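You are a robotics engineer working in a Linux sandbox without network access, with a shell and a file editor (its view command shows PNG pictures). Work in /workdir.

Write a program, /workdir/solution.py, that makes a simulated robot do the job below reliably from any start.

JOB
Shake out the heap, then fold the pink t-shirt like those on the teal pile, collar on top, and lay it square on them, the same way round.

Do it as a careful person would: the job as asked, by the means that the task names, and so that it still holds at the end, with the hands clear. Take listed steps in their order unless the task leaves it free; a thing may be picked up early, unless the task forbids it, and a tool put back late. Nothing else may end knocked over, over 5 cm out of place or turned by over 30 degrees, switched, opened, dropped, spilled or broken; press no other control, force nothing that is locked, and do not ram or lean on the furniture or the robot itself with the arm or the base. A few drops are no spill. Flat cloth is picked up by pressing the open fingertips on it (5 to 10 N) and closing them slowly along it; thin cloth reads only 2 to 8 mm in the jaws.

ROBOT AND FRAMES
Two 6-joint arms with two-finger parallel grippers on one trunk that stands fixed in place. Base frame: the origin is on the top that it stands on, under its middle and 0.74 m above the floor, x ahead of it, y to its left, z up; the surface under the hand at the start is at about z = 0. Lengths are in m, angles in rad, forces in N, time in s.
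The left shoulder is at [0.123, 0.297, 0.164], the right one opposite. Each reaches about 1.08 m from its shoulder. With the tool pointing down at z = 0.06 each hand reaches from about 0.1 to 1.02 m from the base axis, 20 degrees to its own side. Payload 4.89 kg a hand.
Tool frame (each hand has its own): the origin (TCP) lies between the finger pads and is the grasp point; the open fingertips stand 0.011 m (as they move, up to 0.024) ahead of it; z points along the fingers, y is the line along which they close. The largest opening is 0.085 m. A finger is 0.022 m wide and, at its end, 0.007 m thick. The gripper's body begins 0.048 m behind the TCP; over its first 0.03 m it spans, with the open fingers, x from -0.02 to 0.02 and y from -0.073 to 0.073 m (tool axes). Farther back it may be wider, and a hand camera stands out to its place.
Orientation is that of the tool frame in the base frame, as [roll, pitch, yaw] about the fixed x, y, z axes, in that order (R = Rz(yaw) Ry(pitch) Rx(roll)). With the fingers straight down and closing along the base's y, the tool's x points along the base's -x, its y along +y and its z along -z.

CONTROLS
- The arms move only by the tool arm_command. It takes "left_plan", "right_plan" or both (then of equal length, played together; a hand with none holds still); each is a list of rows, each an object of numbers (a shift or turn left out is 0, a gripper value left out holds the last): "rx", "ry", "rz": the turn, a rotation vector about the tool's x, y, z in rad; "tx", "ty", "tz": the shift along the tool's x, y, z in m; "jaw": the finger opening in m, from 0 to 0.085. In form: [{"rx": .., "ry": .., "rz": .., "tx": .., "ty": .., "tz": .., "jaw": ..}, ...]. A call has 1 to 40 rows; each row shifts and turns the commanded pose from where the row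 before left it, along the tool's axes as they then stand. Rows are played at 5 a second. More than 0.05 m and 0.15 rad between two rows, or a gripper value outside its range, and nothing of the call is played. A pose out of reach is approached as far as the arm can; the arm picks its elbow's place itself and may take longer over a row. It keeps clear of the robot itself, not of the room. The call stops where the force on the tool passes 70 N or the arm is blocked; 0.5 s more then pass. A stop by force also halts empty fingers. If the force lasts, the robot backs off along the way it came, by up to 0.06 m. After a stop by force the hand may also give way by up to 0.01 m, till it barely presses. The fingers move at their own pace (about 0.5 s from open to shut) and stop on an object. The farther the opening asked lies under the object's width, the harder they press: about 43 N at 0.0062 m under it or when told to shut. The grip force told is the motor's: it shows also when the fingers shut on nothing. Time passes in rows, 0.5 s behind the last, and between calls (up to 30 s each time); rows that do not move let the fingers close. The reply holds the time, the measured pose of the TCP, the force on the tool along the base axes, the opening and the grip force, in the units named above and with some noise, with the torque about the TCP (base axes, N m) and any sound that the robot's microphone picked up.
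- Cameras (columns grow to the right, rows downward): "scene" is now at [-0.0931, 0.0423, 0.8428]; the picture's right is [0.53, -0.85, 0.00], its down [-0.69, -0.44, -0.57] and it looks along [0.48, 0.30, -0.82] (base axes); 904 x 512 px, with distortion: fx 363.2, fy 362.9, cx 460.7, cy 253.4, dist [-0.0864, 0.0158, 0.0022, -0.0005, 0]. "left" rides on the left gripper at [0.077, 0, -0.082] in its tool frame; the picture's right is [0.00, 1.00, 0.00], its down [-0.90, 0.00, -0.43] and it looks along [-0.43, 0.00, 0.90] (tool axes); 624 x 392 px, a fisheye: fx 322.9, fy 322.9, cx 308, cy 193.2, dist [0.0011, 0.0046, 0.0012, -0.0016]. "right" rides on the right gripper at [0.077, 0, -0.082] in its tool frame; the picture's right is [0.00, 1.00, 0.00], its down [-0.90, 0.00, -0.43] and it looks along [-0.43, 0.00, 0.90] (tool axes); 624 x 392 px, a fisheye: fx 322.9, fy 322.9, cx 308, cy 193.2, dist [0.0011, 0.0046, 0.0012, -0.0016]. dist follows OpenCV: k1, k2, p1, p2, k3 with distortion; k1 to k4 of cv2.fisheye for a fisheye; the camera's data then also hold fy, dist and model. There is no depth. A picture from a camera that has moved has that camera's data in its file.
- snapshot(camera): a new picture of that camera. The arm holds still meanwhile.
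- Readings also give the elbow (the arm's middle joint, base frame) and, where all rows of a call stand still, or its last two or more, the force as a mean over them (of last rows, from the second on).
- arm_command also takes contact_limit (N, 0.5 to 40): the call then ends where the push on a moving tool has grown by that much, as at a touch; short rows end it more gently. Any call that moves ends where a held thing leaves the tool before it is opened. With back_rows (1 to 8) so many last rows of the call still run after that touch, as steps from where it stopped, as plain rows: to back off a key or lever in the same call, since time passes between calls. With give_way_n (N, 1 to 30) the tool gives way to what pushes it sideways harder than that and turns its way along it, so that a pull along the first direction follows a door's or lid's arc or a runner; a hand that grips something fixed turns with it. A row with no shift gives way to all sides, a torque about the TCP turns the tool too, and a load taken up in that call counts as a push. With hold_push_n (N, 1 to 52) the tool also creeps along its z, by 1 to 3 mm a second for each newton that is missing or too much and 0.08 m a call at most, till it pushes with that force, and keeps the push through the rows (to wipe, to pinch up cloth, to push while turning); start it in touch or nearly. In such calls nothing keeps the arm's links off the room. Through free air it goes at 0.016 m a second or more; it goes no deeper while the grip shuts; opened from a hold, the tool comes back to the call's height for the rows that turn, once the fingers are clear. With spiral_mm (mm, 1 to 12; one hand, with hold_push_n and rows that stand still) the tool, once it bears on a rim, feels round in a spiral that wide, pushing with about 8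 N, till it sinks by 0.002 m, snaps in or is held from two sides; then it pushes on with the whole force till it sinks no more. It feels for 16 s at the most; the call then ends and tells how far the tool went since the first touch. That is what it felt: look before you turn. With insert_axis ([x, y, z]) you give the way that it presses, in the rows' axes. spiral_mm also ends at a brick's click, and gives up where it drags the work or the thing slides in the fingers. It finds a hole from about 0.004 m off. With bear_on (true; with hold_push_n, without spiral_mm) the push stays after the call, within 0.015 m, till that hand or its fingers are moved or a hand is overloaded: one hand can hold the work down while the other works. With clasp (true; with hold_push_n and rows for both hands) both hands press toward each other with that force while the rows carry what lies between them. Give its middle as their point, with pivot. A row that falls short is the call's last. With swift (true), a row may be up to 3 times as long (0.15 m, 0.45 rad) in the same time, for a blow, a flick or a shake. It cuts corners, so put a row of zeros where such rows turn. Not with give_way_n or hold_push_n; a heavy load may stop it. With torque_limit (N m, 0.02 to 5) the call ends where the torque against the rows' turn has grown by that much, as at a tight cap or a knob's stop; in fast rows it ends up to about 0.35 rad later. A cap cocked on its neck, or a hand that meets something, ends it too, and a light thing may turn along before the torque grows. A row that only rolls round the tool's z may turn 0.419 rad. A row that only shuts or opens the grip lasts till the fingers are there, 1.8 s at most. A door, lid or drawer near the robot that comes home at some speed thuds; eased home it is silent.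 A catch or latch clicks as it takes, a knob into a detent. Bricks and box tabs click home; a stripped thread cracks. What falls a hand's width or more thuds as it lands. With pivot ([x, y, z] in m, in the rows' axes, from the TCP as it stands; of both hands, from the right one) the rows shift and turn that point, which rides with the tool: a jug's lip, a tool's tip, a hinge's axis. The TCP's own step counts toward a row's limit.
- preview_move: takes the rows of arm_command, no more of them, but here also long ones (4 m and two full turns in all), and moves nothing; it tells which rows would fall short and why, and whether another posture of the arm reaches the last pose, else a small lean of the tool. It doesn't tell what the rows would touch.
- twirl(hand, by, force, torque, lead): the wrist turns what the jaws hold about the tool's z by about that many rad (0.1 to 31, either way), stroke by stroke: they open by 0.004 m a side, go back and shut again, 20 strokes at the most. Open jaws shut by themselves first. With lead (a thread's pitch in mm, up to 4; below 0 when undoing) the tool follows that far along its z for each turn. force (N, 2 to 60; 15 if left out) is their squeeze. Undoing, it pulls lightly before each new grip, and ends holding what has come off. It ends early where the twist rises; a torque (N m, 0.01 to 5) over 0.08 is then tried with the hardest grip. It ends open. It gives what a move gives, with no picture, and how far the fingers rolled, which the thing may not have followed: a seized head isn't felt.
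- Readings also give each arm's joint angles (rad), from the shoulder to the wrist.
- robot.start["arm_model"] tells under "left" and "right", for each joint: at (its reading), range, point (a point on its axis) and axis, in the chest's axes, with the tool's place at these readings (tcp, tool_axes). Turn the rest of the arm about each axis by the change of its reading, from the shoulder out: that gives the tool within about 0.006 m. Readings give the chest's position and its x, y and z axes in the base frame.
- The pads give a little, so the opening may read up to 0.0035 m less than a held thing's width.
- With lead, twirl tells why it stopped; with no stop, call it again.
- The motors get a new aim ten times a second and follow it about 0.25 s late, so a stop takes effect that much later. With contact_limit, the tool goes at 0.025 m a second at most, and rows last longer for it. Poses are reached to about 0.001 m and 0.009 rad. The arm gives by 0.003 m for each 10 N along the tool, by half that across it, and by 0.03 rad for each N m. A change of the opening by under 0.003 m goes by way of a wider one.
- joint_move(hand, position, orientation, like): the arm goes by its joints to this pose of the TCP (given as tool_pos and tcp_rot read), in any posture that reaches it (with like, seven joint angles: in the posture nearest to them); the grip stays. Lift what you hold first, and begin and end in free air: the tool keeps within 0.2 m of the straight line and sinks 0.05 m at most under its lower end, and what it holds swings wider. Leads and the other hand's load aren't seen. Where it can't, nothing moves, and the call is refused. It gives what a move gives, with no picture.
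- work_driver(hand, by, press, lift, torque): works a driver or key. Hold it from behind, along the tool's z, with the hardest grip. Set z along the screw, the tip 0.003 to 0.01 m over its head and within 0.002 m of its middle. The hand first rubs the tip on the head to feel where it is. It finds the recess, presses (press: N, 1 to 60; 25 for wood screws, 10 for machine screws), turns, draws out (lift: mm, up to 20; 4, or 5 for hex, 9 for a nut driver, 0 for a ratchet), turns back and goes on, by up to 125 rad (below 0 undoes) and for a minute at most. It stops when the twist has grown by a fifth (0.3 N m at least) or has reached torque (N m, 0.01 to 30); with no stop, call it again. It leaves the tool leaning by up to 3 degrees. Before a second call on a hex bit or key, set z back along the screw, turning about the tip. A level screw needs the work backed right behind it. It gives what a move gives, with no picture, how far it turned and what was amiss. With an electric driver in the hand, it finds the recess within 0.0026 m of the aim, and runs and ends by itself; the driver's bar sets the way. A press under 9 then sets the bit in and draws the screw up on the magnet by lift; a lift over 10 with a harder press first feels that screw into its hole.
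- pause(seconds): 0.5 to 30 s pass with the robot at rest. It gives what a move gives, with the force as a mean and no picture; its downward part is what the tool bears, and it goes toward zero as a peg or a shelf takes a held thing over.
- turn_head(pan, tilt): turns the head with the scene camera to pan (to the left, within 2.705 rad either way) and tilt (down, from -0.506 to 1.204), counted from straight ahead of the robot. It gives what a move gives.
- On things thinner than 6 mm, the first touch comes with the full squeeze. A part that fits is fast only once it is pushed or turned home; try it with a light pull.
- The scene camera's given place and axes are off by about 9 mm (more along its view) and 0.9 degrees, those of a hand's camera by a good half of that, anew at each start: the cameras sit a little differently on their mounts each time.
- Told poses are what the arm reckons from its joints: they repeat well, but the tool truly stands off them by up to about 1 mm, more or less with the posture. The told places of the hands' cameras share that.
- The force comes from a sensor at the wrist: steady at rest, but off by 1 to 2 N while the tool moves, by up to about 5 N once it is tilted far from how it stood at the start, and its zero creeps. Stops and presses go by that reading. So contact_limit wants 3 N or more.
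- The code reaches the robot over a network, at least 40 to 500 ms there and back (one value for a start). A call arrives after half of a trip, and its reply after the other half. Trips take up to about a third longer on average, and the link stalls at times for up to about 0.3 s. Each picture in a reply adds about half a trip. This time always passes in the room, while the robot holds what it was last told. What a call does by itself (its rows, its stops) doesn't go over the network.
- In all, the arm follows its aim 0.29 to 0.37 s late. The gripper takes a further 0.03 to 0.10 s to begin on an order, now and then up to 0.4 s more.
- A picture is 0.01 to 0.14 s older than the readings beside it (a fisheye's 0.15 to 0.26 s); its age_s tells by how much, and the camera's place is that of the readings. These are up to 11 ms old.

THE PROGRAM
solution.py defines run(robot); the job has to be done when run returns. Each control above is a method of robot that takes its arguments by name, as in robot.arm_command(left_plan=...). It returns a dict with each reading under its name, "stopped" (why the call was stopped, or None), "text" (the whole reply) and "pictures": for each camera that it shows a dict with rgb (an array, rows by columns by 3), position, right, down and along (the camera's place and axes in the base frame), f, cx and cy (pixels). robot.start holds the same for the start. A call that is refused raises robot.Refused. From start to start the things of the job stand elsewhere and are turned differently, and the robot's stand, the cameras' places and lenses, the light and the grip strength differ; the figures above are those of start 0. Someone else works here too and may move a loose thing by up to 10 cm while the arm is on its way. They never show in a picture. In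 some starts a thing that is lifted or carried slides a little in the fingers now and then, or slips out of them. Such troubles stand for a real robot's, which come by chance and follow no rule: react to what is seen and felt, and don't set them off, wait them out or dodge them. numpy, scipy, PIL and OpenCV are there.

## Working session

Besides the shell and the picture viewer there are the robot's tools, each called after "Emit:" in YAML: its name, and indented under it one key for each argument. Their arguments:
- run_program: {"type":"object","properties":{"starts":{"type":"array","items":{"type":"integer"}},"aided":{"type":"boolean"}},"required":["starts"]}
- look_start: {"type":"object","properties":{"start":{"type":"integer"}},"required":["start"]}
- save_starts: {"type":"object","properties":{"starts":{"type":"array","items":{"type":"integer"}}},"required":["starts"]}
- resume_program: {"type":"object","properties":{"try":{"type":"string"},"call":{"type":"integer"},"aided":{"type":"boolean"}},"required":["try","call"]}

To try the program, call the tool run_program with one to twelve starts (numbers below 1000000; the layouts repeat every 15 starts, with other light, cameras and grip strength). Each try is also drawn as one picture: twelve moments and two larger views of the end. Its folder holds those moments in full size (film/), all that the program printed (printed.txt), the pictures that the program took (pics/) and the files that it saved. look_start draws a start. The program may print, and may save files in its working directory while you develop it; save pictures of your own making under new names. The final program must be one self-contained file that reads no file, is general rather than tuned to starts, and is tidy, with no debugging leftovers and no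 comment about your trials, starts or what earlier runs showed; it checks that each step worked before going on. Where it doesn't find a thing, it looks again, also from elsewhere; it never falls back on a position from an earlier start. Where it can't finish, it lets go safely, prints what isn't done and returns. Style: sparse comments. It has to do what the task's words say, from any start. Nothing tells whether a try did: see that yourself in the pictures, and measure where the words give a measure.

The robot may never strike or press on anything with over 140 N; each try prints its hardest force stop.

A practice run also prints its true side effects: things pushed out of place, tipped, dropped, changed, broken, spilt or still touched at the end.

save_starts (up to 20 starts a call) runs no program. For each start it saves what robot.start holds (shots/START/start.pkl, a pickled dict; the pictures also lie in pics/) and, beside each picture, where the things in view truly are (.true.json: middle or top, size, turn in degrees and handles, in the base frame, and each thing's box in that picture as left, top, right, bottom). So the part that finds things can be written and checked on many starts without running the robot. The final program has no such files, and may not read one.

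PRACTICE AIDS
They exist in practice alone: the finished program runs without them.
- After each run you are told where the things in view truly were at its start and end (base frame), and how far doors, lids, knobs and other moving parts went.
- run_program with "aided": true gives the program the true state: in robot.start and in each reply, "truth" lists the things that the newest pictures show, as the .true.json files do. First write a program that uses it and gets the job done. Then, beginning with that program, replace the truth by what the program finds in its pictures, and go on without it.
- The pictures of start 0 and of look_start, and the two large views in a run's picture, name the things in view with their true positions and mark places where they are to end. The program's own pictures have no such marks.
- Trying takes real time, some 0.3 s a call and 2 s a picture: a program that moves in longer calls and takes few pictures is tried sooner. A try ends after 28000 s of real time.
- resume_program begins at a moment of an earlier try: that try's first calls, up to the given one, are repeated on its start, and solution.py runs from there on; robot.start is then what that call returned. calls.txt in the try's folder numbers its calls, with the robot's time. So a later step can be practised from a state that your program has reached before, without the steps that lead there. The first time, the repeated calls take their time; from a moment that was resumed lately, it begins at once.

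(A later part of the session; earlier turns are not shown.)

```bash
cd /workdir/dev; cat src/p3_vision.py src/p4_cloth.py
```

```text
# ---------------------------------------------------------------- pictures

def project(camera, points):
    d = np.asarray(points, float) - camera["position"]
    x, y, z = (d @ np.asarray(camera[axis]) for axis in ("right", "down", "along"))
    k = camera["dist"]
    if camera["model"] == "fisheye":
        r = np.hypot(x, y) + 1e-12
        t = np.arctan2(r, z)
        scale = t * np.polyval([k[3], k[2], k[1], k[0], 1], t * t) / r
        u, v, valid = x * scale, y * scale, t < 1.1
    else:
        a, b = x / np.maximum(z, 1e-3), y / np.maximum(z, 1e-3)
        r2 = a * a + b * b
        scale = np.polyval([k[4], k[1], k[0], 1], r2)
        u = a * scale + 2 * k[2] * a * b + k[3] * (r2 + 2 * a * a)
        v = b * scale + 2 * k[3] * a * b + k[2] * (r2 + 2 * b * b)
        valid = (z > 0.02) & (r2 < 2.6)
    pixels = np.stack([camera["f"] * u + camera["cx"], camera["fy"] * v + camera["cy"]], -1)
    return np.where(valid[..., None], pixels, -1e4)


class View:
    """A picture redrawn from above on the plane at height z. Rows run along x and columns along y."""

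    def __init__(self, camera, balls, centre, half, step=0.0015, z=0.005):
        self.step, self.origin = step, np.asarray(centre, float)[:2] - half
        cells = np.arange(int(2 * half / step))
        self.xy = self.origin + step * np.stack(np.meshgrid(cells, cells, indexing="ij"), -1)
        pixels = project(camera, np.dstack([self.xy, np.full(self.xy.shape[:2], z)])).astype(np.float32)
        clear = np.full(camera["rgb"].shape[:2], 255, np.uint8)
        ring = toward(np.linspace(0, 2 * np.pi, 16))
        for *ball, radius in balls:
            ray = np.array(ball) - camera["position"]
            if np.linalg.norm(ray) > 1.5 * radius:
                a = unit(np.cross(ray, camera["right"]))
                rim = project(camera, ball + 1.1 * radius * ring @ [a, unit(np.cross(ray, a))])
                if (rim[:, 0] > -1e4).sum() > 2:
                    cv2.fillConvexPoly(clear, cv2.convexHull(rim[rim[:, 0] > -1e4].astype(np.int32)), 0)
        self.rgb = cv2.remap(np.ascontiguousarray(camera["rgb"]), pixels, None, cv2.INTER_CUBIC).astype(np.float32)
        self.seen = cv2.remap(clear, pixels, None, cv2.INTER_LINEAR) == 255
        smooth = cv2.GaussianBlur(self.rgb, (0, 0), 0.8)
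        self.hue, self.saturation, self.value = np.moveaxis(cv2.cvtColor(smooth / 255, cv2.COLOR_RGB2HSV), -1, 0)

    def at(self, image, points):
        cells = np.moveaxis((np.asarray(points) - self.origin) / self.step, -1, 0)
        return ndimage.map_coordinates(image.astype(np.float32), cells, order=1, mode="nearest")

    def pink(self):
        return (((self.hue > 300) | (self.hue < 8)) & (self.saturation > 0.2) & (self.value > 0.1)) & self.seen

    def teal(self):
        return (abs(self.hue - 178) < 38) & (self.saturation > 0.15) & self.seen


class Table:
    """The table top as a rectangle, and which of its edges stand against a wall."""

    def __init__(self, views):
        view = views[0]
        seen = np.sum([v.seen for v in views], 0)

        def mean(images):
            return np.sum([image * v.seen for image, v in zip(images, views)], 0) / np.maximum(seen, 1)

        teal = mean([v.teal() for v in views])
        hue, saturation = mean([v.hue for v in views]), mean([v.saturation for v in views])
        near = (seen > 0) & (np.linalg.norm(view.xy - [0.15, 0], axis=-1) < 0.25) & (abs(hue - 35) < 20)
        if near.sum() < 50:
            raise Trouble("the table isn't in view")
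        redder, paler = np.median(hue[near]) - hue, np.median(saturation[near]) - saturation
        unlike = np.hypot(np.maximum(redder / 3.6, -redder / 40), np.maximum(paler / 0.15, -paler / 0.35))
        likeness = np.clip(2.4 - 2.4 * unlike, -2, 1) * (seen > 0)
        likeness[mean([v.pink() for v in views]) + teal > 0.2] = 0
        labels = ndimage.label(teal > 0.6)[0]
        panel = (teal > 0.6) & (np.bincount(labels.ravel())[labels] * view.step ** 2 > 0.08)
        radius, bearing = np.linalg.norm(view.xy, axis=-1), np.degrees(heading(view.xy)).astype(int) % 360
        nearest = np.full(360, np.inf)
        np.minimum.at(nearest, bearing[panel], radius[panel])
        likeness[radius >= nearest[bearing]] = -2
        line = np.arange(-1.2, 1.2, 0.01)
        grid = np.stack(np.meshgrid(line, line, indexing="ij"), -1)
        zero, best = len(line) // 2, -np.inf
        for turn in np.radians(np.arange(-45, 45, 1.0)):
            turned = view.at(likeness, place(np.array([0, 0, turn]), grid))
            spans = [slice(zero - 5, zero + 30), slice(zero - 30, zero + 30)]
            for axis in (0, 1, 0, 1, 0, 1):
                sums = np.cumsum(turned[:, spans[1]].sum(1) if axis == 0 else turned[spans[0]].sum(0))
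                spans[axis] = slice(np.argmin(sums[:zero]) + 1, zero + np.argmax(sums[zero:]) + 1)
            if turned[tuple(spans)].sum() > best:
                best, self.pose = turned[tuple(spans)].sum(), np.array([0, 0, turn])
                self.extent = np.array([[line[s.start] - 0.005, line[s.stop - 1] + 0.005] for s in spans])
        self.normals = toward(self.pose[2] + np.pi * np.array([1, 0, 1.5, 0.5]))
        self.offsets = self.extent.ravel() * [-1, 1, -1, 1]
        past = self.past(view.xy)
        strips = [(past[..., k] > 0.02) & (past[..., k] < 0.09) & (np.delete(past, k, -1).max(-1) < 0) & (seen > 0)
                  for k in range(4)]
        self.walls = np.array([strip.sum() < 20 or teal[strip].mean() > 0.4 for strip in strips])

    def past(self, points):
        """How far points lie beyond each edge."""
        return points[..., :2] @ self.normals.T - self.offsets


# ---------------------------------------------------------------- shapes

def mirrored(half):
    half = np.array(half, float)
    return np.vstack([half, half[::-1] * [1, -1]])


def along_line(corners, step=0.012):
    return np.vstack([np.linspace(a, b, int(np.linalg.norm(b - a) / step) + 1, endpoint=False)
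                      for a, b in zip(corners[:-1], corners[1:])] + [corners[-1:]])


# A shirt's pose lies midway between the collar's two peaks and heads out of the collar.
LENGTH, HALF_WIDTH = 0.425, 0.154
FOLD_LINE, HALF_LINE = 0.085, 0.216
SHIRT = mirrored([(-0.017, 0.02), (0, 0.054), (-0.034, 0.111), (-0.075, 0.222), (-0.168, 0.196),
                  (-0.172, HALF_WIDTH), (-LENGTH, HALF_WIDTH)])
NECKLINE = along_line(mirrored([(-0.017, 0.02), (0, 0.054), (-0.016, 0.08)])[[2, 1, 0, 5, 4, 3]], 0.006)
SHOULDERS = mirrored(along_line(np.array([(-0.02, 0.087), (-0.034, 0.111), (-0.042, 0.135)])))
FLANKS = mirrored(along_line(np.array([(-0.21, HALF_WIDTH), (0.04 - LENGTH, HALF_WIDTH)])))
HEM = along_line(np.array([(0.005 - LENGTH, 0.13), (0.005 - LENGTH, -0.13)]))
SLEEVES = mirrored([(-0.07, 0.24)])
FOLDED = mirrored([(-0.012, 0.02), (0, 0.05), (-0.024, 0.088), (-0.208, 0.087), (-0.217, 0.075)])
PILE_BOUNDS = np.array([(-0.221, -0.093), (0.004, 0.093)])
PILE_TOP = 0.04


class Patch:
    """One connected area in a view."""

    def __init__(self, view, mask):
        self.view, self.plain = view, mask
        self.mask = ndimage.binary_fill_holes(ndimage.binary_closing(mask, iterations=2) | mask)
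        self.area = self.mask.sum() * view.step ** 2
        self.centre = view.xy[self.mask].mean(0)
        outline = max(cv2.findContours(self.mask.astype(np.uint8), cv2.RETR_EXTERNAL, cv2.CHAIN_APPROX_NONE)[0], key=len)
        self.outline = view.xy[outline[:, 0, 1], outline[:, 0, 0]]
        inner, outer = ndimage.distance_transform_edt(self.mask), ndimage.distance_transform_edt(~self.mask)
        self.distance = (np.where(self.mask, 0.5 - inner, outer - 0.5) * view.step).astype(np.float32)
        hidden = ~ndimage.binary_erosion(view.seen, iterations=2)
        self.cut = hidden[outline[:, 0, 1], outline[:, 0, 0]].mean()

    @classmethod
    def find(cls, view, mask, least=0.004, most=0.3):
        labels = ndimage.label(ndimage.binary_opening(mask, iterations=1))[0]
        areas = np.bincount(labels.ravel())[1:] * view.step ** 2
        areas[areas > most] = 0
        return cls(view, labels == areas.argmax() + 1) if len(areas) and areas.max() > least else None

    def outside(self, points):
        return self.view.at(self.distance, points)

    def fit(self, points, pose, weights=1.0):
        """The pose near the given one that brings these points onto the outline."""
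        return optimize.least_squares(lambda p: weights * self.outside(place(p, points)), pose, loss="soft_l1",
                                      f_scale=0.004, x_scale=[1, 1, 5], diff_step=None, max_nfev=40).x

    def misfit(self, points, pose):
        return np.sqrt(np.mean(self.outside(place(pose, points)) ** 2))

    def nearest(self, points):
        return self.outline[np.linalg.norm(self.outline - points[:, None], axis=-1).argmin(1)]

    def inset(self, point, depth):
        """From a corner, a little way into the cloth."""
        near = self.mask & (np.linalg.norm(self.view.xy - point, axis=-1) < 0.045)
        return point + depth * unit((self.view.xy[near].mean(0) if near.any() else self.centre) - point)

    def corners(self):
        """The outline's jutting points and how much of a small disc round each is cloth."""
        size = int(0.03 / self.view.step)
        disc = cv2.getStructuringElement(cv2.MORPH_ELLIPSE, (2 * size + 1,) * 2).astype(np.float32)
        share = self.view.at(cv2.filter2D(self.mask.astype(np.float32), -1, disc / disc.sum()), self.outline)
        picked = []
        for k in np.argsort(share):
            if share[k] < 0.43 or len(picked) < 3:
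                if all(np.linalg.norm(self.outline[k] - self.outline[j]) > 0.045 for j in picked):
                    picked.append(k)
        return self.outline[picked], share[picked]

    def edges(self, pose, along, width=0.012):
        """The left and right edge at these distances along a pose."""
        points = local(pose, self.outline)
        bands = [points[abs(points[:, 0] - a) < width, 1] for a in np.atleast_1d(along)]
        return np.array([(band.max(), band.min()) if len(band) else (0, 0) for band in bands]).T


def shirt_pose(cloth, folded=(), turns=np.arange(12) * np.pi / 6):
    """The best pose of a spread shirt with these sides (1 left, -1 right) folded under, and by how much its
    worst part misses, in units of what is allowed."""
    low, high = (side * (FOLD_LINE + 0.006 if side in folded else 1) for side in (-1, 1))
    shape, shoulders, flanks, hem = (np.clip(part, [-1, low], [1, high]) for part in (SHIRT, SHOULDERS, FLANKS, HEM))
    points = np.vstack([NECKLINE, shoulders, flanks, hem])
    weights = np.repeat([1.5, 1, 1, 0.4], [len(NECKLINE), len(shoulders), len(flanks), len(hem)])
    weights[np.isin(points[:, 1], (low, high))] = 0.3
    found = []
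    for turn in turns:
        pose = np.r_[cloth.centre + 0.21 * toward(turn), turn]
        pose = cloth.fit(points, np.r_[place(pose, [0, -flanks[:, 1].mean()]), turn], weights)
        stray = max(-cv2.pointPolygonTest(shape.astype(np.float32), p, True) for p in local(pose, cloth.outline[::4]))
        found.append((max(cloth.misfit(NECKLINE, pose) / 0.007, cloth.misfit(shoulders, pose) / 0.014,
                          cloth.misfit(flanks, pose) / (0.018 if folded else 0.011), cloth.misfit(hem, pose) / 0.03,
                          stray / 0.035), pose))
    return min(found, key=lambda f: f[0])[::-1]


def hem_poses(cloth):
    """Shirt poses whose hem and lower flanks follow the outline, each with its misfit and its two corners."""
    points = np.vstack([HEM, FLANKS[FLANKS[:, 0] < -0.28]])
    corners, found = cloth.corners()[0], []
    for a, b in itertools.permutations(corners, 2):
        turn = heading(a - b) - np.pi / 2
        if 0.23 < np.linalg.norm(a - b) < 0.35 and (cloth.centre - a) @ toward(turn) > 0.06:
            pose = cloth.fit(points, np.r_[(a + b) / 2 + LENGTH * toward(turn), turn])
            ends = place(pose, [(-LENGTH, HALF_WIDTH), (-LENGTH, -HALF_WIDTH)])
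            off = np.linalg.norm(ends - [a, b], axis=1).mean()
            found.append((cloth.misfit(points, pose) + 0.2 * off, pose, np.array([a, b])))
    return sorted(found, key=lambda f: f[0])


def shows_print(cloth, pose):
    """Whether the flowers of the shirt's front show on its chest."""
    view = cloth.view
    a, b = np.moveaxis(local(pose, view.xy), -1, 0)
    chest = (a > -0.21) & (a < -0.06) & (abs(b) < 0.07) & (cloth.distance < 0.012) & ~cloth.plain
    wood = (cloth.distance > 0.02) & (cloth.distance < 0.06) & view.seen
    strange = (view.saturation < 0.5 * np.median(view.saturation[wood])) | (cloth.distance < -0.002)
    return (chest & strange).sum() * view.step ** 2 > 1.5e-4


def untidiness(cloth, pile):
    """By how much the worst measure of the shirt on the pile misses, in units of what is allowed."""
    points = local(pile, cloth.outline)
    bounds = np.array([points.min(0), points.max(0)])
    sides = np.abs(cloth.edges(pile, np.linspace(bounds[0, 0] + 0.02, bounds[1, 0] - 0.04, 12), 0.008))
    corners = [(along, across) for along in (bounds[0, 0], bounds[1, 0] - 0.02) for across in bounds[:, 1]]
    return max(abs(bounds - PILE_BOUNDS).max() / 0.022, abs(np.diff(bounds - PILE_BOUNDS, axis=0)).max() / 0.024,
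               (sides.max(1) - np.median(sides, 1)).max() / 0.016, cloth.outside(place(pile, corners)).max() / 0.035,
               2.0 * (not shows_print(cloth, pile)))


def pile_pose(pile):
    """The pose of the top shirt of the pile, and its misfit."""
    points = along_line(np.vstack([FOLDED, FOLDED[:1]]), 0.006)
    grey = np.log(pile.view.rgb.sum(-1) + 1)
    lines = np.abs(ndimage.gaussian_laplace(grey, 0.003 / pile.view.step))
    arc = toward(np.linspace(0.65, 1.35, 15) * np.pi)
    neck = np.vstack([arc * [r, 0.05] for r in np.linspace(0.03, 0.075, 8)])
    found = []
    for turn in np.arange(0, 2 * np.pi, np.pi / 4):
        pose = pile.fit(points, np.r_[pile.centre + 0.112 * toward(turn), turn])
        here, opposite = (pile.view.at(lines, place(pose, p)).mean() for p in (neck, -neck - [0.217, 0]))
        found.append((pile.misfit(points, pose) - 0.001 * np.clip(np.log(here / opposite), -1, 1), pose))
    return min(found, key=lambda f: f[0])[::-1]
```

```bash
cd /workdir/dev; cat src/z_dev.py; ls; ls /workdir /workdir/tries 2>/dev/null | head -80
```

```text
# ================================================================ development hooks
import time as _time, traceback as _tb, pickle as _pk, functools as _ft
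_LOG = open("log.txt", "w", buffering=1)
_S = {"n": 0, "depth": 0, "calls": 0, "job": None}
np.set_printoptions(precision=3, suppress=True, linewidth=200)


def _short(v):
    if isinstance(v, np.ndarray):
        return str(np.round(v * 1.0, 3).tolist()) if v.size <= 12 else f"arr{v.shape}"
    if isinstance(v, (float, np.floating)):
        return f"{v:.4f}"
    if isinstance(v, (tuple, list)):
        return "(" + ", ".join(_short(x) for x in v[:4]) + (", ...%d" % len(v) if len(v) > 4 else "") + ")"
    if isinstance(v, Patch):
        return f"Patch(area {v.area:.4f} at {np.round(v.centre, 3).tolist()} cut {v.cut:.3f})"
    if isinstance(v, Route):
        return f"Route({len(v.knots)} cost {v.cost:.3f} strain {v.strain:.4f})"
    if isinstance(v, (View, Job, Hands, Planner)) or callable(v) or hasattr(v, "__next__"):
        return "_"
        return "{" + ", ".join(f"{k}: {_short(x)}" for k, x in v.items()) + "}"
    return str(v)


def _log(*a):
    job = _S["job"]
    clock = job.hands.reading.get("clock", 0) if job else 0
    print(f"[{_S['calls']:3d} {clock:6.1f}] " + "  " * _S["depth"] + " ".join(_short(x) for x in a), file=_LOG)


def _trace(owner, name, enter=True):
    f = owner[name] if isinstance(owner, dict) else getattr(owner, name)

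    @_ft.wraps(f)
    def g(*a, **k):
        if enter:
            _log(">", name, *[x for x in a if not isinstance(x, (Job, Hands))], *k.items())
        _S["depth"] += 1
        t = _time.process_time()
        try:
            r = f(*a, **k)
        except Trouble as e:
            _S["depth"] -= 1
            _log("!", name, repr(e))
            raise
        _S["depth"] -= 1
        if r is not None or not enter:
            _log("<", name, r, f"cpu {_time.process_time() - t:.1f}")
        return r
    if isinstance(owner, dict):
        owner[name] = g
    else:
        setattr(owner, name, g)


def _px(view, p):
    n = view.xy.shape[0]
    c = (np.asarray(p)[..., :2] - view.origin) / view.step
    return np.int32(np.round(np.stack([n - 1 - c[..., 1], n - 1 - c[..., 0]], -1)))


def _draw(poly=None, points=None, colour=(255, 255, 0), text=None):
    if "view" not in _S:
        return
    view, im = _S["view"], _S["im"]
    if poly is not None:
        cv2.polylines(im, [_px(view, poly)], True, colour, 1, cv2.LINE_AA)
    for p in ([] if points is None else _px(view, points).reshape(-1, 2)):
        cv2.circle(im, tuple(map(int, p)), 4, colour, 2)
    if text:
        _S["line"] += 1
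        cv2.putText(im, text, (4, 16 * _S["line"]), 0, 0.5, (255, 255, 255), 1, cv2.LINE_AA)
    cv2.imwrite(f"v{_S['n']:02d}.png", im[..., ::-1])


def _hook(owner, name):
    def deco(h):
        f = owner[name] if isinstance(owner, dict) else getattr(owner, name)
        g = _ft.wraps(f)(lambda *a, **k: h(f, *a, **k))
        if isinstance(owner, dict):
            owner[name] = g
        else:
            setattr(owner, name, g)
    return deco


@_hook(Job, "find")
def _(f, self, name, *a, **k):
    patch = f(self, name, *a, **k)
    _S["n"] += 1
    _S["view"], _S["line"] = patch.view, 0
    _S["im"] = np.ascontiguousarray(np.clip(patch.view.rgb, 0, 255).astype(np.uint8)[::-1, ::-1])
    _S["im"][~patch.view.seen[::-1, ::-1]] //= 2
    _draw(text=f"{_S['n']} {name} call {_S['calls']}")
    _log("picture", _S["n"], patch)
    if _S.get("truth"):
        _pk.dump(_S["truth"], open(f"truth{_S['n']:02d}.pkl", "wb"))
    return patch


@_hook(Job, "look")
def _(f, self, *a, **k):
    view = f(self, *a, **k)
    _pk.dump((_S["camera"], self.hands.balls(), a, k), open(f"look{_S['calls']:03d}.pkl", "wb"))
    return view


@_hook(Hands, "picture")
def _(f, self, camera):
    _S["camera"] = f(self, camera)
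    _S["truth"] = self.reading.get("truth")
    return _S["camera"]


@_hook(Job, "take")
def _(f, self, route, used, *a, **k):
    _draw(points=route.states[route.marks["pinch"]][used], colour=(0, 255, 0))
    _pk.dump((route.states, route.marks), open(f"route{_S['n']:02d}.pkl", "wb"))
    return f(self, route, used, *a, **k)


@_hook(globals(), "shirt_pose")
def _(f, cloth, folded=(), *a, **k):
    r = f(cloth, folded, *a, **k)
    if r[1] < 3:
        _draw(place(r[0], SHIRT))
    _draw(text=f"misfit {r[1]:.2f} folded {list(folded)}")
    return r


@_hook(globals(), "pile_pose")
def _(f, *a, **k):
    r = f(*a, **k)
    _draw(place(r[0], FOLDED))
    return r


@_hook(Hands, "call")
def _(f, self, control, **k):
    _S["calls"] += 1
    r = f(self, control, **k)
    if control == "arm_command":
        opts = {n: v for n, v in k.items() if not n.endswith("_plan")}
        _log("cmd", len(k.get("left_plan") or k.get("right_plan")), opts, "stop", r["stopped"], "gap", self.openings * 1000,
             "F", np.round(r["left_force"]), np.round(r["right_force"]), "at", np.round(self.state, 2))
    return r


@_hook(Hands, "within_reach")
def _(f, self, states):
    _S["calls"] += 1
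    r = f(self, states)
    if not r:
        left, right = self.rows(states[np.unique(np.linspace(1, len(states) - 1, 40).round().astype(int))])
        _S["calls"] += 1
        left[0]["jaw"] = right[0]["jaw"] = 0.03
        _log("preview says short", self.robot.preview_move(left_plan=left, right_plan=right)["text"][:500].replace("\n", " "))
        _pk.dump(states, open(f"short{_S['calls']:03d}.pkl", "wb"))
    return r


@_hook(Planner, "plan")
def _(f, self, route, *a):
    r = f(self, route, *a)
    if not r:
        _S["failed"] = _S.get("failed", 0) + 1
    return r


@_hook(Job, "choose")
def _(f, self, routes, purpose, *a, **k):
    _S["failed"], t = 0, _time.process_time()
    try:
        r = f(self, routes, purpose, *a, **k)
        _log("chose", purpose, r, "failed", _S["failed"], f"cpu {_time.process_time() - t:.1f}")
        return r
    except NoWay:
        _log("no way", purpose, "failed", _S["failed"], f"cpu {_time.process_time() - t:.1f}")
        raise


@_hook(Job, "__init__")
def _(f, self, robot):
    f(self, robot)
    _S["job"] = self


@_hook(Job, "step")
def _(f, self):
    _pk.dump({k: v for k, v in self.__dict__.items() if k not in ("hands", "planner", "table")} | {"table": self.table.__dict__},
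             open(f"job{_S['calls']:03d}.pkl", "wb"))
    return f(self)


for _name in "survey find_spots step lift_corners lift_one lift_two lift_hem spread stretch shake put_down fold_side stack unstack recover take".split():
    if hasattr(Job, _name):
        _trace(Job, _name)
for _name in "still_there glimpse folding_costs".split():
    if hasattr(Job, _name):
        _trace(Job, _name, False)
for _name in "shirt_pose pile_pose untidiness shows_print hem_poses".split():
    if _name in globals():
        _trace(globals(), _name, False)
_run = run


VARIANTS = {}


def run(robot):
    import os
    try:
        if VARIANTS:
            n = int(os.getcwd().split("start")[-1])
            globals().update(VARIANTS.get(n, {}))
            _log("layout", n, str(VARIANTS.get(n)), os.getcwd())
        _run(robot)
    except Exception:
        _tb.print_exc(file=_LOG)
        print(_tb.format_exc()[-600:])


def _restore(robot, table):
    """table: list of (run, call); picks the one whose clock matches this resume."""
    import re, glob
    def clock(run, call):
        return float(open(f"/workdir/runs/{run}/calls.txt").read().splitlines()[call - 1].split()[1])
    k = int(np.argmin([abs(clock(*e[:2]) - robot.start["clock"]) for e in table]))
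    run, call = table[k][:2]
    first = _pk.load(open(f"/workdir/shots/{int(run.split('start')[1]) % 15}/start.pkl", "rb"))
    for key in ("arm_model", "chest position"):
        if key not in robot.start:
            robot.start[key] = first[key]
    job = Job(robot)
    path = [f for f in sorted(glob.glob(f"/workdir/runs/{run}/job*.pkl")) if int(f[-7:-4]) <= call][-1]
    d = _pk.load(open(path, "rb"))
    job.table = Table.__new__(Table)
    job.table.__dict__ = d.pop("table")
    job.__dict__.update(d)
    job.planner = Planner(job.hands.arms, job.table)
    _S["calls"] = call
    _log("restored", run, call, path)
    return job, k
base0.py
build.sh
cal.py
e1.py
e10.py
e11.py
e2.py
e3.py
e4.py
e5.py
e6.py
e7.py
e8.py
e9.py
ed.py
ev.py
geo.py
kin.py
lays.py
lib.py
mock.py
mocks.sh
sheet.py
show.py
sm.py
src
src_016
t.py
t2.py
tables.pkl
vs.py
why.py
x1.py
zoom.py
/workdir:
dev
pics
runs
shots
solution.py
start0
```

```bash
cd /workdir/runs; ls | tail -30; grep -n -B8 -A3 "stop [a-zA-Z]" 020_start0/log.txt | grep -v "stop None" | grep -n "stop" | head; echo; grep -n "cmd" 020_start0/log.txt | tail -16 | cut -c1-330; echo; grep -n "cmd" 020_start8/log.txt | tail -10 | cut -c1-400
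```

```text
015_start5
015_start7
016_start0
016_start1
016_start11
016_start12
016_start14
016_start5
016_start7
016_start8
017_start1
018_start8
019_start11
019_start2
019_start3
019_start4
019_start5
019_start6
019_start7
019_start9
020_start0
020_start1
020_start10
020_start12
020_start13
020_start14
020_start3
020_start7
020_start8
020_start9
21:27:[ 26   43.2]           cmd 18 {contact_limit: 3.0000} stop stopped in row 16 (right hand): the force on the tool changed by as much as was asked; the commanded pose now lies on the row's line, as far along as the tool got gap [2.0, 3.2] F [0.0, -2.0, 0.0] [-1.0, 2.0, -1.0] at [[0.09, 0.26, 0.42, 0.42, -0.05, 0.21], [0.27, -0.15, 0.42, 0.43, 0.01, -0.0]]
40:56:[ 44   74.9]           cmd 5 {contact_limit: 3.0000} stop stopped in row 5 (right hand): the force on the tool changed by as much as was asked; the commanded pose now lies on the row's line, as far along as the tool got gap [2.9, 3.5] F [-0.0, -2.0, 0.0] [-0.0, 2.0, -0.0] at [[0.59, 0.25, 0.46, 0.04, 0.0, 0.01], [0.59, -0.04, 0.46, 0.05, 0.07, 0.03]]
84:128:[102  168.8]   cmd 8 {} stop stopped in row 4 (left hand): the force on the tool passed its limit at 96 N (the readings are from after the stop) (hand on the other arm); the commanded pose is now the measured one gap [21.5, 85.3] F [0.0, 0.0, -1.0] [-0.0, 0.0, -1.0] at [[0.04, -0.11, 0.23, -1.63, 0.24, -0.32], [0.04, -0.19, 0.24, 1.47, -0.05, -0.18]]
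86:130:[104  170.6]   cmd 8 {} stop stopped in row 3 (left hand): the force on the tool passed its limit at 102 N (the readings are from after the stop) (hand on the other arm); the commanded pose is now the measured one gap [21.5, 85.3] F [1.0, 0.0, -1.0] [-1.0, 1.0, -1.0] at [[0.05, -0.11, 0.24, -1.53, 0.28, -0.37], [0.08, -0.19, 0.26, 1.6, -0.04, -0.21]]
88:132:[106  172.2]   cmd 12 {} stop stopped in row 3 (left hand): the force on the tool passed its limit at 96 N (the readings are from after the stop) (hand on the other arm); the commanded pose is now the measured one gap [21.5, 85.3] F [0.0, 0.0, -1.0] [-2.0, 1.0, -1.0] at [[0.07, -0.11, 0.25, -1.45, 0.28, -0.43], [0.11, -0.18, 0.26, 1.68, -0.06, -0.26]]

97:[ 74  125.7]     cmd 20 {} stop None gap [4.3, 3.2] F [-0.0, 0.0, 0.0] [-0.0, 0.0, 0.0] at [[0.52, 0.03, 0.02, -0.01, -0.01, -0.0], [0.2, 0.04, 0.02, -0.01, 0.0, 0.0]]
98:[ 75  126.9]     cmd 1 {} stop None gap [22.3, 22.3] F [-0.0, 0.0, -0.0] [0.0, 0.0, 0.0] at [[0.52, 0.03, 0.02, -0.01, -0.01, -0.0], [0.2, 0.04, 0.02, -0.01, 0.0, 0.0]]
99:[ 76  129.6]     cmd 9 {} stop None gap [22.3, 22.3] F [-1.0, 0.0, -0.0] [0.0, 0.0, -1.0] at [[0.52, -0.01, 0.14, -0.01, -0.0, -0.0], [0.2, -0.0, 0.14, -0.0, -0.01, -0.0]]
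103:[ 78  132.9]   cmd 10 {} stop None gap [85.3, 22.3] F [-1.0, 1.0, -0.0] [0.0, 0.0, -0.0] at [[0.4, 0.07, 0.48, 0.17, -0.24, 0.0], [0.16, -0.01, 0.26, 0.11, 0.03, 0.01]]
107:[ 81  135.8]   cmd 6 {} stop None gap [85.3, 84.7] F [-0.0, 0.0, -0.0] [0.0, -1.0, 0.0] at [[0.4, 0.07, 0.48, 0.17, -0.01, 0.0], [0.17, -0.16, 0.38, 0.3, -0.24, -0.0]]
113:[ 84  145.1]       cmd 15 {} stop None gap [49.9, 49.9] F [0.0, 1.0, -0.0] [-0.0, 0.0, 0.0] at [[0.36, 0.14, 0.13, -1.59, 0.18, 0.0], [0.36, 0.07, 0.13, 1.56, 0.18, 0.01]]
115:[ 87  147.2]       cmd 5 {} stop None gap [49.9, 49.9] F [-0.0, 0.0, 0.0] [-0.0, 0.0, 1.0] at [[0.36, 0.14, 0.01, -1.59, 0.18, 0.0], [0.36, 0.07, 0.01, 1.56, 0.18, -0.0]]
116:[ 88  150.6]       cmd 13 {hold_push_n: 10} stop None gap [7.2, 6.4] F [3.0, -0.0, 10.0] [0.0, 0.0, 11.0] at [[0.36, 0.14, 0.01, -1.6, 0.18, 0.01], [0.36, 0.07, 0.01, 1.56, 0.18, -0.01]]
117:[ 89  157.0]     cmd 28 {} stop None gap [6.4, 6.1] F [0.0, 0.0, -2.0] [-0.0, 1.0, -0.0] at [[0.3, -0.17, 0.29, -1.72, 0.24, 0.04], [0.29, -0.24, 0.29, 1.4, 0.12, 0.12]]
118:[ 90  161.1]     cmd 16 {} stop None gap [6.4, 6.1] F [1.0, 0.0, -1.0] [0.0, 1.0, 0.0] at [[0.05, -0.12, 0.07, -1.75, 0.37, -0.05], [0.04, -0.2, 0.07, 1.41, -0.01, -0.08]]
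119:[ 91  162.3]     cmd 1 {} stop None gap [21.5, 22.0] F [0.0, 1.0, -1.0] [-0.0, 0.0, 0.0] at [[0.05, -0.12, 0.07, -1.75, 0.37, -0.05], [0.04, -0.2, 0.07, 1.41, -0.01, -0.08]]
120:[ 92  165.1]     cmd 10 {} stop None gap [21.5, 22.0] F [-0.0, 1.0, -0.0] [0.0, 1.0, -0.0] at [[0.02, -0.12, 0.19, -1.78, 0.23, -0.21], [0.0, -0.19, 0.19, 1.4, 0.05, -0.12]]
128:[102  168.8]   cmd 8 {} stop stopped in row 4 (left hand): the force on the tool passed its limit at 96 N (the readings are from after the stop) (hand on the other arm); the commanded pose is now the measured one gap [21.5, 85.3] F [0.0, 0.0, -1.0] [-0.0, 0.0, -1.0] at [[0.04, -0.11, 0.23, -1.63, 0.24, -0.32], [0.04, -0.19, 
130:[104  170.6]   cmd 8 {} stop stopped in row 3 (left hand): the force on the tool passed its limit at 102 N (the readings are from after the stop) (hand on the other arm); the commanded pose is now the measured one gap [21.5, 85.3] F [1.0, 0.0, -1.0] [-1.0, 1.0, -1.0] at [[0.05, -0.11, 0.24, -1.53, 0.28, -0.37], [0.08, -0.19,
132:[106  172.2]   cmd 12 {} stop stopped in row 3 (left hand): the force on the tool passed its limit at 96 N (the readings are from after the stop) (hand on the other arm); the commanded pose is now the measured one gap [21.5, 85.3] F [0.0, 0.0, -1.0] [-2.0, 1.0, -1.0] at [[0.07, -0.11, 0.25, -1.45, 0.28, -0.43], [0.11, -0.18,
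136:[112  178.1]   cmd 17 {} stop None gap [21.5, 85.3] F [0.0, 1.0, -1.0] [0.0, -0.0, -0.0] at [[0.0, -0.13, 0.29, -0.26, 0.06, -0.26], [0.14, -0.1, 0.38, 1.29, -0.26, 0.04]]

115:[ 88  168.5]       cmd 5 {} stop None gap [50.4, 50.4] F [0.0, -0.0, 1.0] [0.0, -0.0, 0.0] at [[0.32, 0.13, 0.01, -1.19, 0.18, -0.0], [0.35, 0.06, 0.01, 1.95, 0.18, 0.0]]
116:[ 89  172.0]       cmd 13 {hold_push_n: 10} stop None gap [8.8, 8.5] F [0.0, -0.0, 11.0] [-2.0, -2.0, 12.0] at [[0.32, 0.12, 0.01, -1.19, 0.18, 0.0], [0.35, 0.06, 0.01, 1.95, 0.18, -0.0]]
117:[ 90  179.2]     cmd 32 {} stop None gap [7.2, 7.2] F [0.0, -0.0, -0.0] [-0.0, -0.0, -0.0] at [[0.19, -0.15, 0.29, -1.51, 0.3, -0.06], [0.19, -0.23, 0.29, 1.6, 0.06, 0.05]]
118:[ 91  183.5]     cmd 17 {} stop None gap [7.2, 6.8] F [0.0, 0.0, -0.0] [0.0, -0.0, -1.0] at [[-0.06, -0.16, 0.07, -1.57, -0.08, -0.38], [-0.05, -0.23, 0.07, 1.48, 0.24, -0.3]]
119:[ 92  184.8]     cmd 1 {} stop None gap [22.0, 22.0] F [-0.0, 0.0, 0.0] [0.0, -0.0, -1.0] at [[-0.06, -0.16, 0.07, -1.57, -0.09, -0.37], [-0.05, -0.23, 0.07, 1.49, 0.24, -0.3]]
120:[ 93  187.5]     cmd 9 {} stop None gap [22.0, 22.0] F [1.0, 1.0, -0.0] [0.0, -0.0, -1.0] at [[-0.09, -0.15, 0.19, -1.54, -0.15, -0.46], [-0.09, -0.24, 0.19, 1.44, 0.23, -0.13]]
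127:[101  199.5]   cmd 40 {} stop stopped in row 40 (left hand): the arm was blocked (arm near the other arm); the commanded pose is now the measured one gap [85.1, 22.0] F [-0.0, 0.0, -0.0] [-0.0, -1.0, -1.0] at [[0.01, -0.17, 0.38, -2.49, -0.24, -0.03], [-0.05, -0.26, 0.27, 0.82, 0.2, -0.24]]
129:[103  203.1]   cmd 10 {} stop None gap [85.1, 22.0] F [0.0, -1.0, -0.0] [0.0, -1.0, -0.0] at [[0.42, -0.21, 0.38, -3.09, -0.25, 0.0], [-0.06, -0.25, 0.27, 0.82, -0.03, -0.14]]
131:[106  206.6]   cmd 6 {} stop None gap [85.1, 22.0] F [0.0, 0.0, 1.0] [0.0, -1.0, -0.0] at [[0.22, -0.19, 0.38, -3.34, -0.25, -0.0], [-0.06, -0.24, 0.28, 0.82, -0.02, -0.1]]
133:[109  209.9]   cmd 6 {} stop None gap [85.1, 22.0] F [0.0, -0.0, -0.0] [-0.0, -1.0, -1.0] at [[0.02, -0.19, 0.38, -3.13, -0.25, -0.0], [-0.07, -0.23, 0.28, 0.67, 0.19, -0.03]]
```

```bash
cd /workdir/dev; cat sm.py ev.py ed.py mock.py mocks.sh why.py lays.py zoom.py vs.py
```

```text
import sys,glob,re,os
def sm(run):
    out=[]
    for l in open(f'/workdir/runs/{run}/log.txt'):
        if m:=re.search(r'picture (\d+)',l): out.append(f'#{m[1]}')
        elif m:=re.search(r'< shirt_pose .*\], ([\d.]+)\)',l): out.append(f'm{float(m[1]):.1f}')
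        elif m:=re.search(r'< untidiness ([\d.]+)',l): out.append(f'U{float(m[1]):.2f}')
        elif m:=re.search(r'> (lift_hem|lift_corners|lift_one|fold_side|stack|unstack|recover)',l): out.append(m[1].replace('lift_','').replace('fold_','').upper())
        elif m:=re.search(r'hold_push.*gap \[([\d.]+), ([\d.]+)\]',l): out.append(f'({m[1]},{m[2]})')
        elif m:=re.search(r'< stretch ([\d.]+)',l): out.append(f's{float(m[1]):.2f}')
        elif m:=re.search(r'! step (\w+)\(.(.*).\)',l): out.append(f'!{m[2][-22:]}!')
        elif 'no way' in l and '!' not in l: out.append('noway')
        elif 'Traceback' in l: out.append('CRASH')
        if (m:=re.search(r'cmd \d+ (\{.*\}) stop (?!None)(.{30})',l)) and 'contact_limit: 3' not in m[1]: out.append(f'STOP[{l[1:4]} {m[2]}]')
    return run[:4]+run[9:]+': '+' '.join(out)
for a in sys.argv[1:]:
    for d in sorted(glob.glob(f'/workdir/runs/{a}'+('' if '_' in a else '*'))): print(sm(os.path.basename(d)))
from zoom import *
import os
def ev(run):
    fs=sorted(glob.glob(f'/workdir/runs/{run}/truth*.pkl')); log=open(f'/workdir/runs/{run}/log.txt').read()
    if not fs: return run+' no truth'
    T=pickle.load(open(fs[-1],'rb')); pink=[t for t in T if t['name'].startswith('pink')][0]; teal=[t for t in T if 'teal' in t['name']]
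    if not teal or pink['centre'][2]<0.03: return run+' not on pile'
    top=max(teal,key=lambda t:t['centre'][2]); P=np.r_[top['centre'][:2],np.radians(top['yaw']+90)]
    c=local(P,np.array(pink['corners'])[:,:2]); c=c[np.argsort(np.arctan2(c[:,1],c[:,0]))]  # back right, front right, front left, back left
    mm=lambda a:' '.join(f'{x*1000:4.0f}' for x in np.ravel(a))
    v=view_of(run,-1,0.2,0.001,z=0.055); cl=Patch.find(v,v.pink()); o=local(P,cl.outline)
    pl=re.findall(r'< pile_pose \((\[.*?\])',log); pp=np.array(eval(pl[-1])) if pl else P
    pe=np.r_[local(P,place(pp,[-0.108,0])),wrap(pp[2]-P[2])/17.45]
    hem=local(P,np.array(pink['own_corners'])[:2,:2])
    return (f"{run[:3]}/{run[9:]:>3} W {mm([c[2,1]-c[1,1],c[3,1]-c[0,1]])} y {mm([(c[2,1]+c[1,1])/2,(c[3,1]+c[0,1])/2])} xback {mm(c[[0,3],0])} neck {mm(local(P,pink['neck'][:2]))} hemx {mm(hem[:,0])} top {pink['top_z']*1000:.0f}"
      f" | seen x {mm([o[:,0].min(),o[:,0].max()])} y {mm([o[:,1].min(),o[:,1].max()])} | pile err {mm(pe)}")
if __name__=='__main__':
    for a in sys.argv[1:]:
        for d in sorted(glob.glob(f'/workdir/runs/{a}*')): print(ev(os.path.basename(d)))
def sub(f,a,b):
    f='/workdir/dev/src/'+f
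    s=open(f).read(); assert s.count(a)==1,(f,a,s.count(a)); open(f,'w').write(s.replace(a,b))
def between(f,a,b,new):
    f='/workdir/dev/src/'+f
    s=open(f).read(); assert s.count(a)==1,(f,a,s.count(a)); i=s.index(a); j=s.index(b,i) if b else len(s); open(f,'w').write(s[:i]+new+s[j:])
A,P,V,C,H,J,Z='p1_arm.py','p2_plan.py','p3_vision.py','p4_cloth.py','p5_hands.py','p6_job.py','z_dev.py'
import sys,os,glob,pickle,json,time
import numpy as np
S0=int(sys.argv[1]); d=f'/tmp/mock{S0}'; os.makedirs(d,exist_ok=True); os.system(f'rm -f {d}/*'); os.chdir(d)
sys.path.insert(0,'/workdir/dev')
for f in sorted(glob.glob('/workdir/dev/src/p[0-9]*.py'))+['/workdir/dev/src/z_dev.py']: exec(compile(open(f).read(),f,'exec'))
from geo import load
PILES={5:(-0.02,-0.19,0),8:(0.02,-0.19,0),1:(0.11,-0.225,-0.35),0:(0.11,-0.15,-0.2),10:(0.035,-0.175,-0.2),2:(0.055,-0.2,0),3:(0.16,-0.21,-0.1),4:(0.1,-0.21,0),
 7:(0.337,-0.007,np.radians(221-360)),11:(0.263,0.037,np.radians(195-360)),12:(0.274,0.032,np.radians(238-360)),14:(0.267,0.057,np.radians(211-360))}
rng=np.random.default_rng(int(sys.argv[2]) if len(sys.argv)>2 else 0)
class Mock:
    class Refused(Exception): pass
    def __init__(s):
        s.start=pickle.load(open(f'/workdir/shots/{S0}/start.pkl','rb'))
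        s.pose={a:(np.array(s.start[a+'_tool_pos']),Rotation.from_euler('xyz',s.start[a+'_tcp_rot']).as_matrix()) for a in SIDES}
        s.gap={a:0.085 for a in SIDES}; s.clock=0; s.pan=0
        p=np.array(PILES[S0]); s.pile=np.r_[place(p,[0.108,0]),p[2]]
        s.cloth=None; s.front=None; s.z=0.005
    def reply(s,**k):
        r={'stopped':None,'text':'','clock':s.clock,'pictures':{}}
        for a in SIDES:
            r[a+'_tool_pos']=s.pose[a][0]; r[a+'_tcp_rot']=Rotation.from_matrix(s.pose[a][1]).as_euler('xyz'); r[a+'_finger_gap']=s.gap[a]; r[a+'_force']=[0,0,0]
        return {**r,**k}
    def turn_head(s,pan,tilt): s.pan=pan; return s.reply()
    def preview_move(s,**k): return {'text':'every row is in reach'}
    def snapshot(s,camera):
        if camera=='scene':
            return s.reply(pictures={'scene':load(f'/workdir/runs/013_start{S0}/pics/{int(round(s.pan))*2+6:03d}_scene.png')})
        if s.cloth is None:
            s.cloth=place(np.r_[_S['job'].shirt_at,rng.uniform(0,6.3)],[(0.15,0.02),(0.06,0.08),(-0.03,0.1),(-0.14,0.03),(-0.14,-0.02),(-0.02,-0.1),(0.07,-0.07),(0.15,-0.02)])
        p,R=s.pose[camera]
        c=dict(position=p+R@[0.077,0,-0.082],right=R@[0,1,0],down=R@unit(np.array([-0.9,0,-0.43])),along=R@unit(np.array([-0.43,0,0.9])),f=322.9,fy=322.9,cx=308,cy=193,dist=[0,0,0,0],model='fisheye')
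        im=np.zeros((392,624,3),np.uint8)+np.uint8([190,150,95])
        def fill(poly,z,col):
            q=along_line(np.vstack([poly,poly[:1]]),0.005); uv=project(c,np.c_[q,np.full(len(q),z)]); uv=uv[uv[:,0]>-1e4]
            if len(uv)>2: cv2.fillPoly(im,[np.int32(uv*16)],col,cv2.LINE_AA,4)
        fill(place(s.pile,FOLDED),PILE_TOP,(40,140,140))
        ring=toward(np.linspace(0.6,1.4,12)*np.pi); fill(place(s.pile,np.vstack([ring*0.055,ring[::-1]*0.05])),PILE_TOP,(20,100,100))
        fill(s.cloth,s.z,(220,90,150))
        if s.front is not None: fill(place(s.front,toward(np.linspace(0,6.3,9))*0.015+[-0.14,0]),s.z,(240,240,240))
        c['rgb']=im
        return s.reply(pictures={camera:c})
    def arm_command(s,left_plan=None,right_plan=None,swift=False,hold_push_n=None,contact_limit=None,**k):
        for a,plan in zip(SIDES,(left_plan,right_plan)):
            if not plan: continue
            assert len(plan)<=40
            p,R=s.pose[a]
            for r in plan:
                t=np.array([r.get(k,0) for k in('tx','ty','tz')]); w=np.array([r.get(k,0) for k in('rx','ry','rz')])
                assert np.linalg.norm(t)<=0.05*(1+2*swift) and np.linalg.norm(w)<=0.15*(1+2*swift),(t,w)
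                p,R=p+R@t,R@Rotation.from_rotvec(w).as_matrix()
                if 'jaw' in r: s.gap[a]=r['jaw'] or (0.004 if p[2]<0.1 else 0)
            if hold_push_n: p=p+R[:,2]*0.012
            s.pose[a]=p,R
        s.clock+=len(left_plan or right_plan)*0.2+0.7
        return s.reply()
    def pause(s,seconds): s.clock+=seconds; return s.reply()
robot=Mock()
FULL=SHIRT.copy()
@_hook(Job,'lift_hem')
def _(f,self,cloth,pose,corners):
    was=robot.front is not None
    robot.left_first=None
    f(self,cloth,pose,corners)
    lay=self.laid
    new=np.r_[place(lay,[0.015-LENGTH,0]),lay[2]+np.pi]
    left_has_left=local(pose,robot.grip[0])[1]>0
    left_now_left=-lay[3]>0
    front=was==(left_has_left==left_now_left)
    robot.cloth=place(new,FULL); robot.front=new if front else None; robot.pose_true=new
    _log('MOCK hem lay',new,'front',front)
@_hook(Job,'take')
def _(f,self,route,*a,**k):
    robot.grip=route.states[route.marks['pinch']][:,:2]
    f(self,route,*a,**k)
@_hook(Job,'put_down')
def _(f,self,*a,**k):
    f(self,*a,**k)
    lay=self.laid; pose=np.r_[place(lay,[0.06,0]),lay[2]]
    robot.cloth=place(pose,np.clip(FULL,[-1,-1],[-0.05,1])); robot.front=pose if rng.random()<0.5 else None
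@_hook(Job,'fold_side')
def _(f,self,cloth,pose,side,*a,**k):
    f(self,cloth,pose,side,*a,**k)
    q=local(robot.pose_true,robot.cloth); q[:,1]=side*np.minimum(side*q[:,1],0.089); robot.cloth=place(robot.pose_true,q)
@_hook(Job,'stack')
def _(f,self,*a,**k):
    f(self,*a,**k)
    robot.cloth=place(robot.pile,FOLDED); robot.front=robot.pile; robot.z=0.055
if os.environ.get('WHY'):
    src=open('/workdir/dev/why.py').read(); exec(src[src.index('NAMES=[]'):src.index('class R:')])
    @_hook(Planner,'plan')
    def _(f,self,route,*a):
        r=f(self,route,*a)
        if not r and len(route.knots)>1: _log('WHY',str(a),why(self,route))
        return r
STEPS=int(os.environ.get('STEPS',7))
t=time.time(); run(robot); print(S0,'cpu',round(time.time()-t),'clock',round(robot.clock))
export OMP_NUM_THREADS=1 OPENBLAS_NUM_THREADS=1
echo $@ | tr ' ' '\n' | xargs -P2 -I{} sh -c 'python /workdir/dev/mock.py {} $SEED > /tmp/m{}.txt 2>&1'; for s in $@; do echo "== $s: $(sort /tmp/m$s.txt | uniq -c | cut -c5-150 | tail -5 | tr '\n' '|')"; done
import glob,pickle,sys
for f in sorted(glob.glob('/workdir/dev/src/p[0-9]*.py')): exec(compile(open(f).read(),f,'exec'))
np.set_printoptions(precision=3,suppress=True,linewidth=200)
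NAMES=[]
for a in 'LR':
    for n,c,o in [('joint',6,0),('beyond',2,0),('ownroot',12,19),('post',26,5),('wall',26,5)]: NAMES+=[f'{a}.{n}{k+o}' for k in range(c)]
NAMES+=[f'armsL{k}' for k in range(17)]+[f'armsR{k}' for k in range(17)]
for a in 'LR':
    for n,c,o in [('ownfore',7,24),('floor',24,5),('tipfloor',1,0),('cloth',5,0),('sight',28,3)]: NAMES+=[f'{a}.{n}{k+o}' for k in range(c)]
NAMES+=[f'handsL{k+17}' for k in range(14)]+['span','level']
def why(planner,route,lim=0.004):
    st=route.states[-len(route.knots):]
    w,e=planner.rules(st,stacked(route.knots)); s=np.concatenate([w,abs(e)],-1)
    assert s.shape[1]==len(NAMES),(s.shape,len(NAMES))
    w,e=planner.rules((st[1:]+st[:-1])/2,stacked([knot(x,FIXED) for x in st[1:]])); m=np.concatenate([w,abs(e)],-1)
    jumps=max(abs(np.diff(arm.solve(st[:, i])[0], axis=0)).max() for i, arm in enumerate(planner.arms))
    return (f'cost {route.cost:.2f} strain {route.strain:.3f} jump {jumps:.2f} '+' '.join(f'[{k}:{NAMES[s[k].argmax()]}={s[k].max():.3f}]' for k in range(len(s)) if s[k].max()>lim)
      +' '.join(f'[{k}.5:{NAMES[m[k].argmax()]}={m[k].max():.3f}]' for k in range(len(m)) if m[k].max()>lim+0.008)+f' n {len(st)} {route.marks}')
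class R:
    class Refused(Exception): pass
    def __init__(s,n): s.start=pickle.load(open(f'/workdir/shots/{n%15}/start.pkl','rb'))
    def preview_move(s,**k): return {'text':'ok'}
def job_of(n,path):
    j=Job(R(n)); d=pickle.load(open(path,'rb')); t=Table.__new__(Table); t.__dict__=d.pop('table'); j.__dict__.update(d); j.table=t; j.planner=Planner(j.hands.arms,t); return j
from zoom import *
ims=[]
for a in sys.argv[3:]:
    run,ns=a.split(':'); L=open(f'/workdir/runs/{run}/log.txt').read().splitlines()
    for n in map(int,ns.split(',')):
        k=[i for i,l in enumerate(L) if re.search(rf'picture {n} ',l)][0]; j=max(i for i in range(k) if '> put_down' in L[i])
        st=lambda l:np.array(eval(l[l.index(' at ')+4:]))
        top=st([l for l in L[:j] if ' cmd ' in l][-1]); cm=[l for l in L[j:k] if ' cmd ' in l]; down=st([l for l in cm if ' cmd 1 ' in l][0])
        size=int(sys.argv[1]); v=view_of(run,n,0.33,0.66/size); im=show(v)
        for p in top: cv2.circle(im,tuple(map(int,px(v,p[:2]))),5,(0,255,255),2)
        for p in down: cv2.circle(im,tuple(map(int,px(v,p[:2]))),5,(0,255,0),2)
        ims.append(lab(im,run[9:]+':'+str(n)+' '+cm[0].split('cmd')[1].split()[0]+'r'+(' shk' if any('swift' in l for l in L[j-4:j]) else '')))
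        print(run,n,'down',down[:,2:].ravel(),'gap',re.search(r'gap (\[.*?\])',cm[0])[1])
sheet(ims,int(sys.argv[2]))
from why import *
from sheet import sheet,lab
import re
def looks(run):
    """pictures by number -> pkl"""
    out={}
    for l in open(f'/workdir/runs/{run}/log.txt'):
        m=re.match(r'\[\s*(\d+) .*picture (\d+) Patch\(area \S+ at \[(\S+), (\S+)\]',l)
        if m:
            fs=[f for f in sorted(glob.glob(f'/workdir/runs/{run}/look*.pkl')) if int(f[-7:-4])<=int(m[1])]
            out[int(m[2])]=(fs[-1],np.array([float(m[3]),float(m[4])]))
    return out
def view_of(run,n,half=0.4,step=0.0015,z=None):
    L=looks(run); n=n if n>0 else max(L)+1+n; f,c=L[n]; cam,balls,a,k=pickle.load(open(f,'rb'))
    return View(cam,balls,c,half,step,z=a[3] if z is None else z)
def show(v): return np.ascontiguousarray(np.clip(v.rgb,0,255).astype(np.uint8)[::-1,::-1])
def px(view,p):
    n=view.xy.shape[0]; c=(np.asarray(p)-view.origin)/view.step
    return np.int32(np.round(np.stack([n-1-c[...,1],n-1-c[...,0]],-1)))
if __name__=='__main__':
    size,cols=int(sys.argv[1]),int(sys.argv[2]); ims=[]
    for a in sys.argv[3:]:
        run,ns=a.split(':')
        for n in ns.split(','):
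            v=view_of(run,int(n)); P=Patch.find(v,v.pink())
            half=0.16 if P is None or P.area<0.052 else 0.26
            v=view_of(run,int(n),half,2*half/size); im=show(v)
            if half<0.2:
                pl=[l for l in open(f'/workdir/runs/{run}/log.txt') if '< pile_pose' in l]
                if pl:
                    p=np.array(eval(re.search(r'\((\[.*?\])',pl[-1])[1])); cv2.polylines(im,[px(v,place(p,FOLDED))],True,(255,255,0),1,cv2.LINE_AA)
            ims.append(lab(im,run.split('start')[1]+':'+n))
    sheet(ims,cols)
import sys,glob,cv2,numpy as np
from sheet import sheet,lab
# usage: vs.py size cols run_start[:from-to] ...
size,cols=int(sys.argv[1]),int(sys.argv[2]); ims=[]
for a in sys.argv[3:]:
    name,_,r=a.partition(':'); fs=sorted(glob.glob(f'/workdir/runs/{name}/v*.png'))
    if r: fs=eval(f'fs[{r}]') if ':' in r else [fs[int(k)] for k in r.split(',') if -len(fs)<=int(k)<len(fs)]
    for f in fs:
        im=cv2.resize(cv2.imread(f)[...,::-1],(size,size),interpolation=cv2.INTER_AREA); cv2.putText(im,name.split('start')[1],(4,size-6),0,0.5,(255,255,0),1,cv2.LINE_AA); ims.append(im)
    if not r: ims+=[ims[0]*0]*(-len(ims)%cols)
sheet(ims,cols)
```

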